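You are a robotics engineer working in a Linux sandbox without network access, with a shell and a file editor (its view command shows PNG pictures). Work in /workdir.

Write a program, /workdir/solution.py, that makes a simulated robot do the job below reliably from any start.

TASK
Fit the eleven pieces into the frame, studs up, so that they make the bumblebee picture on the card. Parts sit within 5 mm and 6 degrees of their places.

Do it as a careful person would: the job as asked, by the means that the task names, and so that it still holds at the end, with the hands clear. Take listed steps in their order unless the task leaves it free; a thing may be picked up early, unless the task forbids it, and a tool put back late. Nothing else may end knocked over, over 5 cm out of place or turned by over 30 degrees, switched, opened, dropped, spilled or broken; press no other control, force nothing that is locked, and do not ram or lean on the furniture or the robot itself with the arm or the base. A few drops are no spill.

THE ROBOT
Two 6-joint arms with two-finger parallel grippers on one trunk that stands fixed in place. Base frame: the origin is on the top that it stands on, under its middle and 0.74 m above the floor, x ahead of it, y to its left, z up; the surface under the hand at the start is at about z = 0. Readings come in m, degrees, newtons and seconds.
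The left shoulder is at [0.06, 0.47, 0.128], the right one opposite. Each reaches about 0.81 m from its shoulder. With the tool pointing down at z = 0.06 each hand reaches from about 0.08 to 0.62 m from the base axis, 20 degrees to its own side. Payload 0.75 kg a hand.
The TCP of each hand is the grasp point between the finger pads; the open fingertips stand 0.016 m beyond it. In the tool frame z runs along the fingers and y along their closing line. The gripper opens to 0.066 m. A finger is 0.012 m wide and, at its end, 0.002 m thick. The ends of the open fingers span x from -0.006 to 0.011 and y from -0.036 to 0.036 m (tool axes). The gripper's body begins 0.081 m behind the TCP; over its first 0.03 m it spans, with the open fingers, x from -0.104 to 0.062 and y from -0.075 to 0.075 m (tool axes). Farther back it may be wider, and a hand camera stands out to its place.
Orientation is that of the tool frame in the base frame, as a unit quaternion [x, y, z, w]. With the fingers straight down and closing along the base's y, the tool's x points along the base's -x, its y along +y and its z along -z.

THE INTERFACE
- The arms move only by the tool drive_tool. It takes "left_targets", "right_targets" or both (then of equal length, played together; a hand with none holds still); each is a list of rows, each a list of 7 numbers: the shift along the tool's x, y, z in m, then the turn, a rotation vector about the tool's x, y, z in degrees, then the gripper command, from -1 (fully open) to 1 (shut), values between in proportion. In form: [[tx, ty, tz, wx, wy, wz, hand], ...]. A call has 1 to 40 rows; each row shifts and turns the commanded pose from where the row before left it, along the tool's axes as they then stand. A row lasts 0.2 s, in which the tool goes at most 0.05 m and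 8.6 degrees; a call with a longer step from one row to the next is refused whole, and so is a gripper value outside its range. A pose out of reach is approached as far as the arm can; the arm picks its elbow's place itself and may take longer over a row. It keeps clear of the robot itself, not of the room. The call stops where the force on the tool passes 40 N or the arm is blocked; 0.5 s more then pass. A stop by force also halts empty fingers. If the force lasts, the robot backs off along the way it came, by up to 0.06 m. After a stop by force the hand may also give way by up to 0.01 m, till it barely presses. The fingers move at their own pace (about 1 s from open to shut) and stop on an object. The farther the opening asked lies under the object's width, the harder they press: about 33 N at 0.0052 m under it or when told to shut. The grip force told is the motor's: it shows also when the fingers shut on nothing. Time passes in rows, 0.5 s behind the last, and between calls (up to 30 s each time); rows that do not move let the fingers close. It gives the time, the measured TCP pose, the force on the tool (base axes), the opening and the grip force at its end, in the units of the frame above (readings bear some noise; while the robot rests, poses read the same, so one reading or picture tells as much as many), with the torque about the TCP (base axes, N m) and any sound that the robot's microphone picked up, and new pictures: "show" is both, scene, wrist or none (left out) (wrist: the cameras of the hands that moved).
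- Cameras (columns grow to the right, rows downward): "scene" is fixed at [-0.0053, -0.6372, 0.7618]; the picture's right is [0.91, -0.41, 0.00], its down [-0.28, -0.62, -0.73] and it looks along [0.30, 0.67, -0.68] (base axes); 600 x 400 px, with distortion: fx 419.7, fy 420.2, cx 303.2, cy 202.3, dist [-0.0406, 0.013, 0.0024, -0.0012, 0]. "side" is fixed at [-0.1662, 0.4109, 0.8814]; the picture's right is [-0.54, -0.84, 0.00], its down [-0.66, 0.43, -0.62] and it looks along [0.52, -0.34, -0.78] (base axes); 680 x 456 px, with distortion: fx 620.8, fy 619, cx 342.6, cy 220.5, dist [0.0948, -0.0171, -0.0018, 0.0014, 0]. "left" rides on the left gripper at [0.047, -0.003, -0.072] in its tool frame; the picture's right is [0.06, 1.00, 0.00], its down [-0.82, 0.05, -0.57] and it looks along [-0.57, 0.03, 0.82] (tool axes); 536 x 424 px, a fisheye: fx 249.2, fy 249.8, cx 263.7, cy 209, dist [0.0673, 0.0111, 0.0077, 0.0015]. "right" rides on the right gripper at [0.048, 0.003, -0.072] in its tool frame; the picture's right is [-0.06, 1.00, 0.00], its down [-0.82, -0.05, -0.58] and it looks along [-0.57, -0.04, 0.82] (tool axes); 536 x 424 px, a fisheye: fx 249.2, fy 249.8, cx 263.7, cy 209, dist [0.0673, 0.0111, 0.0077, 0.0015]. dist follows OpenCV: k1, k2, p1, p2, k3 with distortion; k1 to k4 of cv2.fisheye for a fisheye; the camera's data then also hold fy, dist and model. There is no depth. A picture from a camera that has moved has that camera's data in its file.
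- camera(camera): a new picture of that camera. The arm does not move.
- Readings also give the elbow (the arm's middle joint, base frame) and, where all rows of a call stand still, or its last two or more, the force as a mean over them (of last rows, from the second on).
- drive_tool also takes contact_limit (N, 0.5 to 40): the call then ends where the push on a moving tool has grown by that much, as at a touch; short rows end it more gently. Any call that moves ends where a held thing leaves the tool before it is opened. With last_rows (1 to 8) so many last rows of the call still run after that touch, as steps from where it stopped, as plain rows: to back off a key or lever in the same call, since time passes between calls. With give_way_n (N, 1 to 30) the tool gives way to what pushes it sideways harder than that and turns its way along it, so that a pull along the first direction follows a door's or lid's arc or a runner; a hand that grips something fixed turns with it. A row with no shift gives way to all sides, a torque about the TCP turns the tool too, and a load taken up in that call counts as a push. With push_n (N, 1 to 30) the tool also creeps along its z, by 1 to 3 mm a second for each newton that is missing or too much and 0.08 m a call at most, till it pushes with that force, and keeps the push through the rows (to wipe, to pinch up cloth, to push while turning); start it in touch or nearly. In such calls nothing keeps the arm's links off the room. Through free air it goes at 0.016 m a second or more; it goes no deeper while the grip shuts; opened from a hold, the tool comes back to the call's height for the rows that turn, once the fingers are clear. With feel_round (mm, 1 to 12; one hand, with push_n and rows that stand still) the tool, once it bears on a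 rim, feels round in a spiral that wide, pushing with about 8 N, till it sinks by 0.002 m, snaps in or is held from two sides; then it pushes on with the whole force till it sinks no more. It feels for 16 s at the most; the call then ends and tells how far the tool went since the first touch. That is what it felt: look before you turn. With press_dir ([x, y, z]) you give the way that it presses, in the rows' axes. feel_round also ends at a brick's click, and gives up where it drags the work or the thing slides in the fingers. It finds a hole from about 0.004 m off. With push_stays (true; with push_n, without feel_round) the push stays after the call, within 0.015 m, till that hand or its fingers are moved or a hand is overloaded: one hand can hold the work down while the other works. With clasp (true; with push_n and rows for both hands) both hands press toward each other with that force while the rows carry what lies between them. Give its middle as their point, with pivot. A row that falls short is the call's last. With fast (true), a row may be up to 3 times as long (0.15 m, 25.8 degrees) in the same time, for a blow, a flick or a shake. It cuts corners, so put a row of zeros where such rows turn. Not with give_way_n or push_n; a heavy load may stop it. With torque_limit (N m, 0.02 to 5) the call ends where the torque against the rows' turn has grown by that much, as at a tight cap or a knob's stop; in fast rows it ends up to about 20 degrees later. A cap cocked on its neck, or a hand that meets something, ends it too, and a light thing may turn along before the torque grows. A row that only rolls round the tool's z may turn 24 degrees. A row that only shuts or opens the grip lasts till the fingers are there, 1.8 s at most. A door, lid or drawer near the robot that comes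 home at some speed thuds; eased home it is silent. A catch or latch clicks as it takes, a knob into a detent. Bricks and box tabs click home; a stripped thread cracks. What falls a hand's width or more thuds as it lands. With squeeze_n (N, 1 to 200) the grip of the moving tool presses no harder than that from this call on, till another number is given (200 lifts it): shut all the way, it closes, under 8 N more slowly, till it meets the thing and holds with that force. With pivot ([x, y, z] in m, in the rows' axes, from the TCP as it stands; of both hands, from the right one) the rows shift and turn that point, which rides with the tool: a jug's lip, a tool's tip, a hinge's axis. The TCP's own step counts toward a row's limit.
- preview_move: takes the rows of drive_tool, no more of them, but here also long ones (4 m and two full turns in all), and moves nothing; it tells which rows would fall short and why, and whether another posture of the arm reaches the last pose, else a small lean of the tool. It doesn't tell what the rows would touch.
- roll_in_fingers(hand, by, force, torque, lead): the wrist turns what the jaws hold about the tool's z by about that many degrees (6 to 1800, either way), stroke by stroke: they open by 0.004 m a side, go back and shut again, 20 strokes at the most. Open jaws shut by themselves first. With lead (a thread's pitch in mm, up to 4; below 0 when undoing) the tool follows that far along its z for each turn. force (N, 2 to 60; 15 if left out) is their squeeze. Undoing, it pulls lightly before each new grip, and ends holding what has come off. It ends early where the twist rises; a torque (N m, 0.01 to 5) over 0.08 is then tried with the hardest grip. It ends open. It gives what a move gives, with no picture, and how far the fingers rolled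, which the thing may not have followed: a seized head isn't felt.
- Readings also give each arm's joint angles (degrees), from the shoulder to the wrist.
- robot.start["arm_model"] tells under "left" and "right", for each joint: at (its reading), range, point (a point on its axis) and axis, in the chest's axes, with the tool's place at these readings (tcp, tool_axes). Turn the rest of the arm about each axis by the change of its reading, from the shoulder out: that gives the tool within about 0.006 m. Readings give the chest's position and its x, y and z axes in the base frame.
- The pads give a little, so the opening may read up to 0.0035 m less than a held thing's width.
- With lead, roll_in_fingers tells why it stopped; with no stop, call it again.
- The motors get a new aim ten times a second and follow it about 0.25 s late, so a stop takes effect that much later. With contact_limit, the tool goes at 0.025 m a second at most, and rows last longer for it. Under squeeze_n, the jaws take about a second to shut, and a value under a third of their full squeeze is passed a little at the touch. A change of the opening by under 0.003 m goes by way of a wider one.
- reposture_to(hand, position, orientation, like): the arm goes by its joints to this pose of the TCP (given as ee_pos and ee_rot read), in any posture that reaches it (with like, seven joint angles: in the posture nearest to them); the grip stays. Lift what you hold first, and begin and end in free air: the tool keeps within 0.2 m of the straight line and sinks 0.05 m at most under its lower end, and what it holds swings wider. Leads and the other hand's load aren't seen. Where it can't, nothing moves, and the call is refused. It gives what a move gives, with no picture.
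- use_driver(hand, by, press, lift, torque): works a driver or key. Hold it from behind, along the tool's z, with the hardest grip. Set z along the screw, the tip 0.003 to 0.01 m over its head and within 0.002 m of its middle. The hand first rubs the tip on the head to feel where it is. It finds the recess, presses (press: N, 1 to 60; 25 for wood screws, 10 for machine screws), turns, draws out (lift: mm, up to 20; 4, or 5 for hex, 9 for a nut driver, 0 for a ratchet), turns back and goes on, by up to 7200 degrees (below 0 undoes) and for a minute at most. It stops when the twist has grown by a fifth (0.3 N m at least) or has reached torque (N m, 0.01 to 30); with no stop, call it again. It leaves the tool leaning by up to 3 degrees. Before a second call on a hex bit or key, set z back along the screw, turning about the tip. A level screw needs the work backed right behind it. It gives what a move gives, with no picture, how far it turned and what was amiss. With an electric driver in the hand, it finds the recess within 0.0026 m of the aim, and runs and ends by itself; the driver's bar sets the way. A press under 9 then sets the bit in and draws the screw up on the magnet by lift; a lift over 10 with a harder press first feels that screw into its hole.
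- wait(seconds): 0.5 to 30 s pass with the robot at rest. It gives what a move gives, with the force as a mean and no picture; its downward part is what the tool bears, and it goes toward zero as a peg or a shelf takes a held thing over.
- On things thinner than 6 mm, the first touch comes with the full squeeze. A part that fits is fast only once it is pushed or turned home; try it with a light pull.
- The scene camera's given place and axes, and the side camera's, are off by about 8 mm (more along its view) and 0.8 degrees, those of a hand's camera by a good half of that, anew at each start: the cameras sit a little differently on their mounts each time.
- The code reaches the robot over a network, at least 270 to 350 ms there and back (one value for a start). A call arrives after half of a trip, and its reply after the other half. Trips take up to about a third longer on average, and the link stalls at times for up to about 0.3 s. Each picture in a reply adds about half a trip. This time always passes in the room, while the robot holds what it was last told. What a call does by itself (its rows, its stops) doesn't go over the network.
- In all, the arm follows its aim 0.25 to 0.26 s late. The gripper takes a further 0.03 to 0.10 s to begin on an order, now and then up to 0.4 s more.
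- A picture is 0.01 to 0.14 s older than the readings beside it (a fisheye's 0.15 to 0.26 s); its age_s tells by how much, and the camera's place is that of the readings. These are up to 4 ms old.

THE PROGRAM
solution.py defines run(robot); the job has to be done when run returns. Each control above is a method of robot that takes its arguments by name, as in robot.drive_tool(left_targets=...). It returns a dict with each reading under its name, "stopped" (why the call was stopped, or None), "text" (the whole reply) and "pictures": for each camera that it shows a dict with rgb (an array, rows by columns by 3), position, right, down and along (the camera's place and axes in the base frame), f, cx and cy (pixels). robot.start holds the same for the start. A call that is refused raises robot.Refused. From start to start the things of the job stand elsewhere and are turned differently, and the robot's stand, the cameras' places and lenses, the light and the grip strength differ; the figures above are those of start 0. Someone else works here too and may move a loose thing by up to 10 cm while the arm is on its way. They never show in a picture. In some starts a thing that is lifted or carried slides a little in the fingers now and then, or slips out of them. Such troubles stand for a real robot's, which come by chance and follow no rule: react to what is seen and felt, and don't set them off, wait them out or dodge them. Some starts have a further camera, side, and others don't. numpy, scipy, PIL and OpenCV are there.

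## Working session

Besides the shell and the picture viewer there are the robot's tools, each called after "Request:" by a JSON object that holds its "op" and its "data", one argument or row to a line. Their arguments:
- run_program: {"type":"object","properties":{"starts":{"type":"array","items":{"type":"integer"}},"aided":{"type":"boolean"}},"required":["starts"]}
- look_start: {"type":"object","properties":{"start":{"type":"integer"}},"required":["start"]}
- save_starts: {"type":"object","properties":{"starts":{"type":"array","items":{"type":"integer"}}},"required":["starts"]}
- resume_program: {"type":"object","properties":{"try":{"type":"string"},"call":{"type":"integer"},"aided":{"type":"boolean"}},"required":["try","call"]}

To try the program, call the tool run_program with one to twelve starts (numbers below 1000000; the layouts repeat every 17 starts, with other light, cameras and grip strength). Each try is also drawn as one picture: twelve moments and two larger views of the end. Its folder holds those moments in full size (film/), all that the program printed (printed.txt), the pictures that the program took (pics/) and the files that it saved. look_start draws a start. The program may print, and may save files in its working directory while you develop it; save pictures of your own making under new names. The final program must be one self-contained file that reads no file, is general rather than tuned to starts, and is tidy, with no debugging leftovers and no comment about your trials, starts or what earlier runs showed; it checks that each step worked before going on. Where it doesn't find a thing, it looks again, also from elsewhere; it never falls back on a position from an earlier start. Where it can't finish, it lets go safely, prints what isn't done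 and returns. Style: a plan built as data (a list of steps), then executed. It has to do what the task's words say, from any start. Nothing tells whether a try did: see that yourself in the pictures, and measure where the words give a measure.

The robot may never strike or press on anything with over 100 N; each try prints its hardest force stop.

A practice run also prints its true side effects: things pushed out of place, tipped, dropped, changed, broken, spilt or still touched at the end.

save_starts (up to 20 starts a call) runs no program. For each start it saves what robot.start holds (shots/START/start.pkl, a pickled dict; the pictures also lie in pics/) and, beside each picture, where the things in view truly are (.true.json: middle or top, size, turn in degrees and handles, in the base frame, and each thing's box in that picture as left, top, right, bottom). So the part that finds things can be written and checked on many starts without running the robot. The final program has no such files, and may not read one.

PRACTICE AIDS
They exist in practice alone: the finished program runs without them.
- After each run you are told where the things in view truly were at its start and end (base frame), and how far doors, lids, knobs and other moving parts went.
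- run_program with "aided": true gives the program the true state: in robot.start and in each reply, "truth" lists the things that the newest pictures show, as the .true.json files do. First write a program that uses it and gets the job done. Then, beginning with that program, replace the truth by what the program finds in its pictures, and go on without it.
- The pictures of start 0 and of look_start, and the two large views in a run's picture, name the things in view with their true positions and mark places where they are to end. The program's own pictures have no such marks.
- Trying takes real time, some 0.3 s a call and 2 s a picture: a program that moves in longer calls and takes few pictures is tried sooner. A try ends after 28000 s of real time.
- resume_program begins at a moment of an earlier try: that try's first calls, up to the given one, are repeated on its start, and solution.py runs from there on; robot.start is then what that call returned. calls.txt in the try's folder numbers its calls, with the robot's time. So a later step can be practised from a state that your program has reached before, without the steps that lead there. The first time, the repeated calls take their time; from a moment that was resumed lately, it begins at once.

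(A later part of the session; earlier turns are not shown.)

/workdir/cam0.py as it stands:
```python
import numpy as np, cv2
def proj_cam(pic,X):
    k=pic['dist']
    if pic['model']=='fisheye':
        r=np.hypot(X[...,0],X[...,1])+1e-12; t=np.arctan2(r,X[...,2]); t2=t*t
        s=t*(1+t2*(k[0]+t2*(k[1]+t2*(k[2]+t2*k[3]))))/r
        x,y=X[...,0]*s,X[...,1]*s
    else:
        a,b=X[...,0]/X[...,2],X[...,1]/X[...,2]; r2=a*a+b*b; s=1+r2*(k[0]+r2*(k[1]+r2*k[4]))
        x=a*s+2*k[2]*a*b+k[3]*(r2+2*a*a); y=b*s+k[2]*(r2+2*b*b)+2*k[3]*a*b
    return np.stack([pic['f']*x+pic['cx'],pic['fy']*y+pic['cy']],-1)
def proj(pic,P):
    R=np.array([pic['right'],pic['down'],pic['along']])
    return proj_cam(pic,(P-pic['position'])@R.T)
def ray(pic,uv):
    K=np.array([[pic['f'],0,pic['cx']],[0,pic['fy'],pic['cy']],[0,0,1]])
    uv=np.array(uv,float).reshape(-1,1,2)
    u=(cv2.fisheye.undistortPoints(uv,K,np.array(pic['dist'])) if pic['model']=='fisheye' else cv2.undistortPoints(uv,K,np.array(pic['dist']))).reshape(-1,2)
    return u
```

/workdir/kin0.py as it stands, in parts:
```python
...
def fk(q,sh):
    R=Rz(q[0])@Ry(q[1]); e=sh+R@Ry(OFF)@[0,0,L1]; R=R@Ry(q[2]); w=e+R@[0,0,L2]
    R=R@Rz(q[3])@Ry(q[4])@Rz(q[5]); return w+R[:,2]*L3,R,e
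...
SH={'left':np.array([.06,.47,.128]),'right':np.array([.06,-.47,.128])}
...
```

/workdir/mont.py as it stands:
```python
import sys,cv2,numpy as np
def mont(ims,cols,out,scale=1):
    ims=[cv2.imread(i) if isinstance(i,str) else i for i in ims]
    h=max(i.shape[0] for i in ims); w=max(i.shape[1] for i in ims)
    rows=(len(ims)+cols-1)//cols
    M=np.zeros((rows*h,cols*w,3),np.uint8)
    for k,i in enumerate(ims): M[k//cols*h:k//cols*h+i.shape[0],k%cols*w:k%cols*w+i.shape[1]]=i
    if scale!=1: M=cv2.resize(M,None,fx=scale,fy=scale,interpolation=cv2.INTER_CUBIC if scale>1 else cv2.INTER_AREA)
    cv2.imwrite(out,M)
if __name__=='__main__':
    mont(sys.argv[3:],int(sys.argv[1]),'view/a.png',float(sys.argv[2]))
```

Request:
{"op": "run_program", "data": {
  "starts": [6],
  "aided": true
}}

```text
start 6: the program ran to its end; ended at 407 s after 220 calls; force stops 0; side effects: none; picture: runs/006_start6/film.png
truly, at the start (base frame, m): mosaic frame middle [0.4, -0.007, 0.018], turned -92.0 degrees; hooked mosaic piece middle [0.424, 0.349, 0.018], turned 19.0 degrees; chunky mosaic piece middle [0.268, -0.189, 0.018], turned -125.0 degrees; square mosaic piece middle [0.243, 0.318, 0.018], turned -74.0 degrees; large corner mosaic piece middle [0.449, -0.342, 0.018], turned 164.0 degrees; long stepped mosaic piece middle [0.242, -0.318, 0.018], turned -90.0 degrees; pronged mosaic piece middle [0.333, 0.217, 0.018], turned 70.0 degrees; straight mosaic piece middle [0.091, -0.182, 0.009], turned -100.0 degrees; short stepped mosaic piece middle [0.319, -0.285, 0.018], turned 127.0 degrees; small corner mosaic piece middle [0.103, 0.186, 0.009], turned -166.0 degrees; branched mosaic piece middle [0.448, 0.235, 0.018], turned -9.0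 degrees; notched mosaic piece middle [0.227, 0.452, 0.009], turned -150.0 degrees; red t-shirt middle [0.315, 0.699, 0.024], its own corners (two of the hem, then the upper outer ends) [[0.345, 0.706, 0.001], [0.323, 0.718, 0.001], [0.266, 0.675, 0.001], [0.331, 0.779, 0.007]], the middle of its top edge [0.316, 0.638, 0.01], 23% lying open
truly, at the end (base frame, m): mosaic frame middle [0.4, -0.007, 0.018], turned -92.0 degrees; hooked mosaic piece middle [0.424, 0.349, 0.018], turned 19.0 degrees; chunky mosaic piece middle [0.268, -0.189, 0.018], turned -125.0 degrees; square mosaic piece middle [0.243, 0.318, 0.018], turned -74.0 degrees; large corner mosaic piece middle [0.449, -0.342, 0.018], turned 164.0 degrees; long stepped mosaic piece middle [0.242, -0.318, 0.018], turned -90.0 degrees; pronged mosaic piece middle [0.333, 0.217, 0.018], turned 70.0 degrees; straight mosaic piece middle [0.091, -0.182, 0.009], turned -100.0 degrees; short stepped mosaic piece middle [0.319, -0.285, 0.018], turned 127.0 degrees; small corner mosaic piece middle [0.103, 0.186, 0.009], turned -166.0 degrees; branched mosaic piece middle [0.448, 0.235, 0.018], turned -9.0 degrees; notched mosaic piece middle [0.227, 0.452, 0.009], turned -150.0 degrees; red t-shirt middle [0.315, 0.699, 0.024], its own corners (two of the hem, then the upper outer ends) [[0.345, 0.706, 0.001], [0.323, 0.718, 0.001], [0.266, 0.675, 0.001], [0.331, 0.779, 0.007]], the middle of its top edge [0.316, 0.638, 0.01], 23% lying open; teal t-shirt middle [0.072, 0.708, 0.028], its own corners (two of the hem, then the upper outer ends) [[0.037, 0.746, 0.002], [0.097, 0.733, 0.002], [0.114, 0.773, 0.011], [0.006, 0.686, 0.001]], the middle of its top edge [0.098, 0.652, 0.015], 20% lying open
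```

```bash
cd /workdir; cat > t4.py <<'E'
import pickle,numpy as np,glob,sys
from kin0 import *
np.set_printoptions(precision=2,suppress=True,linewidth=200)
log=pickle.load(open(sorted(glob.glob('runs/*/log.pkl'))[-1],'rb')); D=np.pi/180
for j in (0,3,4):
    L=[e for e in log if e['tag']=='step%d'%j]; q=np.array([e['q'][j] for e in L])/D; print(j,q-q[0])
    print('  others',np.ptp([e['q'] for e in L],axis=0)/D)
for s in ('left','right'):
  for t in ('dither8','dither6','dslow','approach'):
    L=[e for e in log if e['tag']==t and e['side']==s]
    if not L: continue
    E=np.array([e['q']-e['qc'] for e in L])/D
    P=np.array([fk(e['q'],SH[s])[0]-fk(e['qc'],SH[s])[0] for e in L])*1e3
    print(s,t,E.mean(0),E.std(0),P.std(0))
  L=[e for e in log if e['tag'][:4]=='band' and e['side']==s]
  for a,b in zip(L[::2],L[1::2]):
    ea,eb=(a['q']-a['qc'])/D,(b['q']-b['qc'])/D; print(fk(a['q'],SH[s])[0],a['q'][1:3]/D,'mid',(ea+eb)/2,'half',(eb-ea)/2)
E
python3 t4.py
```

```text
0 [ 0.    0.01  0.16  0.17  0.19  0.2   0.33  0.33  0.34  0.46  0.47  0.48  0.47  0.48  0.48  0.49  0.48  0.49  0.49  0.48  0.47  0.47  0.46  0.31  0.22  0.22  0.1   0.1   0.02 -0.07 -0.1  -0.1  -0.2
 -0.2  -0.3  -0.3 ]
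  others [0.79 0.15 0.35 0.17 0.37 0.38]
3 [ 0.   -0.02 -0.04 -0.03 -0.06 -0.05 -0.05 -0.05  0.04  0.04  0.05  0.05  0.05  0.05  0.05  0.05  0.05  0.08  0.08  0.08  0.06  0.08  0.08 -0.13 -0.18 -0.18 -0.18 -0.24 -0.24 -0.24 -0.25 -0.25 -0.25
 -0.27 -0.46 -0.47]
  others [0.24 0.11 0.29 0.55 0.42 0.23]
4 [ 0.    0.    0.03  0.03  0.02  0.03  0.03  0.02  0.02  0.01  0.02  0.02  0.02  0.05  0.06  0.06  0.11  0.11  0.11  0.12  0.12  0.12 -0.21 -0.21 -0.21 -0.2  -0.21 -0.21 -0.21 -0.21 -0.4  -0.4  -0.41
 -0.41 -0.41 -0.41]
  others [0.1  0.04 0.15 0.28 0.53 0.02]
left dither8 [0.15 0.75 0.09 0.39 0.07 0.09] [0.11 0.16 0.17 0.05 0.16 0.1 ] [0.74 1.08 0.72]
left dither6 [ 0.13  0.71 -0.08  0.41  0.18 -0.06] [0.05 0.09 0.14 0.02 0.1  0.12] [0.43 0.85 0.52]
left dslow [0.19 0.54 0.05 0.44 0.31 0.21] [0.08 0.11 0.23 0.06 0.16 0.13] [0.53 0.86 1.18]
left approach [-0.01 -0.1  -0.37  0.23 -0.05 -0.07] [0.1  0.14 0.19 0.13 0.15 0.15] [0.48 0.61 0.62]
[0.2  0.3  0.12] [-21.93 133.69] mid [ 0.4   0.05  0.13  0.4  -0.12  0.38] half [ 0.19  0.43  0.56  0.13 -0.05  0.23]
[0.3  0.35 0.12] [-12.11 125.43] mid [ 0.46  0.3   0.1   0.06 -0.25  0.4 ] half [0.14 0.37 0.44 0.17 0.19 0.12]
[0.45 0.4  0.11] [11.04 97.86] mid [ 0.16  0.75 -0.41 -0.15  0.28  0.3 ] half [0.14 0.68 0.28 0.11 0.31 0.23]
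[0.58 0.4  0.11] [37.49 56.1 ] mid [ 0.22  1.33 -0.89 -0.15  0.31  0.31] half [0.05 0.89 0.29 0.07 0.05 0.01]
[0.4  0.03 0.11] [47.   39.59] mid [ 0.13  1.53 -0.74  0.36  0.53  0.11] half [ 0.12  1.44 -0.85  0.08  0.6   0.12]
[0.2  0.01 0.11] [29.24 71.03] mid [0.17 0.91 0.24 0.62 0.02 0.09] half [ 0.04  0.66  0.24  0.15 -0.03  0.06]
[0.25 0.5  0.12] [-27.47 138.26] mid [ 0.39  0.31  0.17 -0.59 -0.26  0.35] half [-0.11  0.28  0.39  0.16  0.19  0.  ]
right dither8 [ 0.12  0.93  0.14 -0.78  0.    0.3 ] [0.11 0.08 0.15 0.07 0.11 0.12] [0.79 0.74 0.78]
right dither6 [ 0.07  0.74  0.33 -0.76 -0.11  0.37] [0.08 0.11 0.18 0.07 0.18 0.07] [0.62 0.76 0.77]
right dslow [ 0.03  0.61  0.29 -0.78  0.17  0.41] [0.07 0.13 0.26 0.07 0.13 0.11] [0.32 1.05 1.06]
right approach [-0.06 -0.18 -0.05 -0.98 -0.31  0.32] [0.04 0.12 0.22 0.07 0.17 0.13] [0.28 0.56 0.42]
[ 0.2  -0.3   0.12] [-21.98 134.2 ] mid [ 0.19 -0.03  0.54 -0.7  -0.2   0.48] half [ 0.08  0.4   0.45  0.26  0.22 -0.06]
[ 0.3  -0.35  0.12] [-12.78 125.9 ] mid [ 0.02 -0.16  0.52 -0.35 -0.37  0.2 ] half [ 0.07  0.58  0.4   0.12  0.15 -0.01]
[ 0.45 -0.4   0.12] [10.42 98.48] mid [-0.05  0.13  0.33 -0.18  0.01 -0.01] half [0.18 0.68 0.39 0.1  0.08 0.01]
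[ 0.58 -0.4   0.11] [36.83 57.01] mid [-0.13  0.62 -0.03 -0.07  0.05 -0.07] half [0.11 0.85 0.24 0.19 0.2  0.07]
[ 0.4  -0.04  0.1 ] [46.92 40.29] mid [ 0.01  0.65  0.86 -0.68 -0.18 -0.1 ] half [ 0.12  0.64  0.05  0.15 -0.2   0.12]
[ 0.2  -0.    0.11] [28.87 71.6 ] mid [ 0.08  0.74  0.87 -0.82 -0.37  0.3 ] half [0.14 0.86 0.29 0.16 0.14 0.27]
[ 0.25 -0.5   0.12] [-27.91 138.52] mid [-0.51 -0.05  0.39  0.17 -0.34 -0.63] half [0.22 0.36 0.35 0.09 0.24 0.25]
```

```bash
cd /workdir
export OMP_NUM_THREADS=1 OPENBLAS_NUM_THREADS=1; python3 - <<'E'
import pickle,numpy as np,cv2
from cam0 import *
from mont import mont
np.set_printoptions(precision=3,suppress=True)
log=pickle.load(open('runs/003_start0/log.pkl','rb'))
pic=log[1]['pictures']['right']
uv=np.array([(547,212),(1100,175),(603,1040),(877,1025),(1010,1010),(178,653),(435,650),(285,378),(330,912),(866,630),(1142,865)])
uv=(uv+.5)/4-.5+110
cr=np.array([(5,6),(1,6),(5,0),(3,0),(2,0),(8,3),(6,3),(7,5),(7,1),(3,3),(1,1)])*3.
H,_=cv2.findHomography(cr,ray(pic,uv))
c=(np.array([(50,180),(1325,75),(125,1052),(128,190),(1250,98),(198,1040)])+.5)/4-.5+110
P=cv2.perspectiveTransform(ray(pic,c)[None],np.linalg.inv(H))[0]; print(P)
s=420/(P[0,0]-P[1,0]); print('mm per stud',s)
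ok,r,t=cv2.solvePnP(np.c_[cr*s,np.zeros(11)],ray(pic,uv),np.eye(3),None); R=cv2.Rodrigues(r)[0]
Rc=np.array([pic['right'],pic['down'],pic['along']]).T
from scipy.spatial.transform import Rotation as Rot
Rc=Rot.from_rotvec([-.6,1.5,-2.4],degrees=True).as_matrix()@Rc
print(Rc@R, (Rc@(R@np.c_[P*s,np.zeros(6)].T+t)).T+pic['position']*1e3+[8,0,-10])
# mast: side-on orthographic guesses
ims=[]
for k,c in ((6,'scene'),(7,'scene'),(1,'side'),(8,'scene')):
    p=pickle.load(open(f'shots/{k}/start.pkl','rb'))['pictures'][c]; I=p['rgb'][...,::-1].copy()
    for lean,col in ((0,(0,0,255)),(-.2,(0,255,0)),(-.4,(255,0,0))):
        for z in np.arange(0,.8,.05): cv2.circle(I,tuple(proj(p,np.array([lean*z,0,z])).astype(int)),2,col,-1)
    for a in np.arange(0,6.28,.3):
        cv2.circle(I,tuple(proj(p,np.array([.05*np.cos(a),.05*np.sin(a),0])).astype(int)),1,(255,0,255),-1)
        for sg in (1,-1): cv2.circle(I,tuple(proj(p,np.array([.06+.1*np.cos(a),sg*.47+.1*np.sin(a),0])).astype(int)),1,(255,0,255),-1)
    ims.append(I)
mont(ims,2,'view/a.png')
E
```

```text
[[27.27  20.288]
 [-3.311 20.293]
 [27.092 -1.244]
 [24.984 19.704]
 [-1.091 19.724]
 [24.903 -0.616]]
mm per stud 13.734297045488717
[[ 0.006 -0.495  0.869]
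 [-1.    -0.005  0.004]
 [ 0.002 -0.869 -0.495]] [[ 523.246 -188.089    6.572]
 [ 520.777  231.882    5.561]
 [ 669.525 -184.216  263.554]
 [ 527.026 -156.662   13.461]
 [ 524.825  201.443   12.431]
 [ 665.081 -154.195  255.985]]
```

View /workdir/view/a.png

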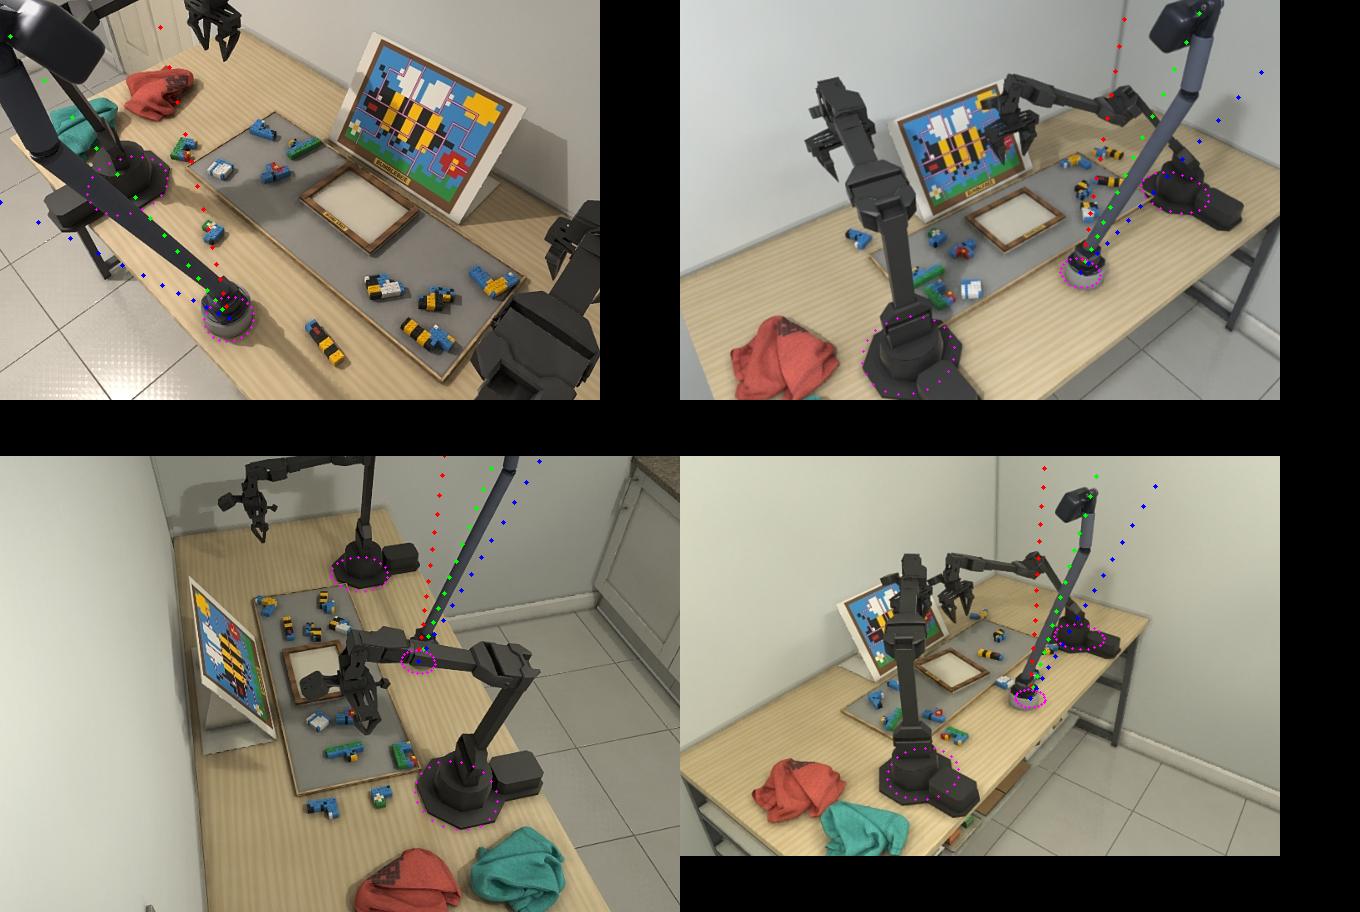

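```bash
cd /workdir; ls; ls src runs; cat src/10_base.py src/20_shapes.py
```

```text
__pycache__
cam0.py
design.py
dev.py
fing0.py
fing1.py
fingdata.pkl
kin0.py
mont.py
p.out
pics
runs
shots
solution.py
src
start0
t1.pkl
t1.py
t2.py
t3.py
t4.py
tab.py
view
runs:
002_start1
003_start0
004_start0
005_start1
005_start6
006_start6

src:
10_base.py
20_shapes.py
30_vision.py
import itertools

import cv2
import numpy as np
from scipy.spatial.transform import Rotation

# Lengths are in millimetres and angles in radians, unless a name says otherwise.
DEG = np.pi / 180

# ---------------------------------------------------------------- the puzzle

STUDS = """
bbbbbbbbbbbbbbbbbbbyyyyb
bbbbbbwwwbbbwwwbbbyyyyyy
bbbbbwwwwwbwwwwwbbyyyyyy
bkbbbwwwwwbwwwwwbbbyyyyb
bbkbbbwwwwbwwwwbbbbbbbbb
bbbkbbbwwwbwwwbbbbbbbbbb
bbbkkkyykkyykkyybbbbbbbb
bbkkkkyykkyykkyykbbbbbbb
bkkwkkyykkyykkyykkbbbbbb
bkkkkkyykkyykkyykkkkbbbb
bkrrkkyykkyykkyykkbbrrrb
bbkkkkyykkyykkyykbbrryrr
bbbbbkyykkyykkyybbbrryrr
bbbbbbbkbbkbbkbbbbbbrrrb
bwbbbbkbbkbbkbbbbbbbbgbb
wywbbbbbbbbbbbbbgbbgbgbg
gwggbgggbggbgggbgggggggg
gggggggggggggggggggggggg
""".split()
TILING = """
HHCSSLLL
HCCSSGGL
HCCGGGPL
TTTTOOPP
MMBOONPN
MBBBBNNN
""".split()
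NAMES = {"H": "hooked", "C": "chunky", "S": "square", "L": "large corner", "G": "long stepped",
         "P": "pronged", "T": "straight", "O": "short stepped", "M": "small corner",
         "B": "branched", "N": "notched"}

PITCH, CELL = 8.0, 24.0
INSET = 0.5                     # a piece's sides stand this far inside its cells
BODY, STUD, STUD_RADIUS = 16.0, 1.7, 2.4
INNER = np.array([96.5, 72.5])  # half sizes of the frame
OUTER = np.array([112.5, 88.5])
FLOOR, RIM = 8.0, 17.0
PLATE = np.array([[-35.2, -86.6], [35.2, -74.3]])
BOARD_TOP = 9.0

GROUND, BLUE, GREEN, RED, YELLOW, WHITE, BLACK, WOOD, GOLD, LINING = range(10)


# ---------------------------------------------------------------- poses

def pose(shift=(0, 0, 0), turn=(0, 0, 0)):
    matrix = np.eye(4)
    matrix[:3, :3] = Rotation.from_rotvec(turn).as_matrix()
    matrix[:3, 3] = shift
    return matrix


def flat(x, y, z, yaw):
    return pose((x, y, z), (0, 0, yaw))


def inverse(matrix):
    result = np.eye(4)
    result[:3, :3] = matrix[:3, :3].T
    result[:3, 3] = -matrix[:3, 3] @ matrix[:3, :3]
    return result


def apply(matrix, points):
    return np.asarray(points) @ matrix[:3, :3].T + matrix[:3, 3]


def twist(matrix):
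    return np.r_[matrix[:3, 3], Rotation.from_matrix(matrix[:3, :3]).as_rotvec()]


def between(start, end):
    """The shift and turn from one pose to another, in the first one's axes."""
    return twist(inverse(start) @ end)


def heading(matrix):
    return np.arctan2(matrix[1, 0], matrix[0, 0])


def slant(matrix):
    return np.arccos(np.clip(matrix[2, 2], -1, 1))


def wrap(angle):
    return (angle + np.pi) % (2 * np.pi) - np.pi


def norm(vectors):
    return np.linalg.norm(vectors, axis=-1)


# ---------------------------------------------------------------- solid models

def line_samples(start, end, spacing):
    start, end = np.array(start, float), np.array(end, float)
    length = norm(end - start)
    count = max(1, int(round(length / spacing)))
    share = (np.arange(count)[:, None] + 0.5) / count
    return np.c_[start + share * (end - start), np.tile((end - start) / length, (count, 1))]


class Shape:
    """Boxes with a paint, and samples (point, direction) of the edges that may show."""

    def ready(self, boxes, edges):
        self.boxes = np.array(boxes, float)
        self.edges = np.vstack(edges)
        low, high = self.boxes[:, 0].min(0), self.boxes[:, 1].max(0)
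        self.middle, self.radius = (low + high) / 2, norm(high - low) / 2 + STUD

    def cast(self, origin, rays):
        """Depth and material where rays in the shape's own axes first meet it."""
        rays = np.where(np.abs(rays) < 1e-9, 1e-9, rays)
        depth = np.full(len(rays), np.inf)
        for low, high in self.boxes:
            a, b = ((low - origin) / rays).T, ((high - origin) / rays).T
            near, far = np.minimum(a, b).max(0), np.maximum(a, b).min(0)
            depth = np.where((near < far) & (near > 0), np.minimum(depth, near), depth)
        depth = self.relief(origin, rays, depth)
        material = np.full(len(rays), GROUND)
        hit = np.isfinite(depth)
        material[hit] = self.paint(origin + rays[hit] * depth[hit, None])
        return depth, material

    def relief(self, origin, rays, depth):
        return depth


class PieceShape(Shape):
    """Origin under the middle of the bounding box, x to the picture's right, y to its top."""

    def __init__(self, letter):
        cells = np.array([[c == letter for c in row] for row in TILING[::-1]]).T
        low, high = np.argwhere(cells).min(0), np.argwhere(cells).max(0) + 1
        self.cells = cells[low[0]:high[0], low[1]:high[1]]
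        self.half = (high - low) * CELL / 2
        self.home = np.r_[(low + high - cells.shape) * CELL / 2, FLOOR]
        colours = np.array([[" bgrywk".index(c) for c in row] for row in STUDS[::-1]]).T
        colours = colours * np.kron(cells, np.ones((3, 3), int))
        self.colours = np.pad(colours[3 * low[0]:3 * high[0], 3 * low[1]:3 * high[1]], 1)
        self.studs = (np.argwhere(self.colours) - 0.5) * PITCH - self.half
        self.ready(list(self.rectangles()), list(self.seams()))

    def rectangles(self):
        spans = [itertools.combinations(range(n + 1), 2) for n in self.cells.shape]
        full = [(a, c, b, d) for (a, b), (c, d) in itertools.product(*spans) if self.cells[a:b, c:d].all()]
        for box in full:
            if not any(other != box and other[0] <= box[0] and other[1] <= box[1]
                       and other[2] >= box[2] and other[3] >= box[3] for other in full):
                yield [np.r_[np.array(box[:2]) * CELL - self.half + INSET, 0],
                       np.r_[np.array(box[2:]) * CELL - self.half - INSET, BODY]]

    def seams(self):
        solid = self.colours > 0
        for i, j in np.ndindex(solid.shape[0] - 1, solid.shape[1] - 1):
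            corner = np.array([i, j]) * PITCH - self.half
            for across, along in ((np.array([1, 0]), np.array([0, 1])), (np.array([0, 1]), np.array([1, 0]))):
                a, b = self.colours[tuple([i, j] + along)], self.colours[i + 1, j + 1]
                if a != b:
                    start = corner + across * INSET * (int(b > 0) - int(a > 0))
                    for z in (BODY,) if a and b else (BODY, 0):
                        yield line_samples([*start, z], [*(start + along * PITCH), z], PITCH / 3)
            block = solid[i:i + 2, j:j + 2].astype(int)
            if 0 < block.sum() < 4:
                spot = corner + INSET * np.sign([np.diff(block.sum(1))[0], np.diff(block.sum(0))[0]])
                yield line_samples([*spot, 1], [*spot, BODY - 1], 3.5)

    def paint(self, points):
        index = np.floor((points[:, :2] + self.half) / PITCH).astype(int) + 1
        index = np.clip(index, 0, np.array(self.colours.shape) - 1)
        return self.colours[index[:, 0], index[:, 1]]

    def relief(self, origin, rays, depth):
        reach = (BODY + STUD - origin[2]) / rays[:, 2]
        spots = origin + rays * reach[:, None]
        on_stud = norm((spots[:, :2] + self.half) % PITCH - PITCH / 2) < STUD_RADIUS
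        return np.where(on_stud & (reach > 0) & (reach < depth) & (self.paint(spots) > 0), reach, depth)


class FrameShape(Shape):
    """Origin under the frame's middle, the name plate toward -y."""

    def __init__(self):
        (a, b), (c, d) = INNER, OUTER
        boxes = [[(-c, -d, 0), (c, -b, RIM)], [(-c, b, 0), (c, d, RIM)], [(-c, -d, 0), (-a, d, RIM)],
                 [(a, -d, 0), (c, d, RIM)], [(-a, -b, 0), (a, b, FLOOR)]]
        edges = []
        for (low, high), z in (((-INNER, INNER), RIM), ((-INNER, INNER), FLOOR), ((-OUTER, OUTER), RIM),
                               (PLATE, RIM)):
            ring = [(low[0], low[1], z), (high[0], low[1], z), (high[0], high[1], z), (low[0], high[1], z)]
            edges += [line_samples(ring[k - 1], ring[k], 4.0) for k in range(4)]
        self.ready(boxes, edges)

    def paint(self, points):
        plate = (points[:, :2] > PLATE[0]).all(1) & (points[:, :2] < PLATE[1]).all(1)
        lining = (np.abs(points[:, :2]) < INNER - 1e-3).all(1)
        return np.where(plate, GOLD, np.where(lining, LINING, WOOD))
```

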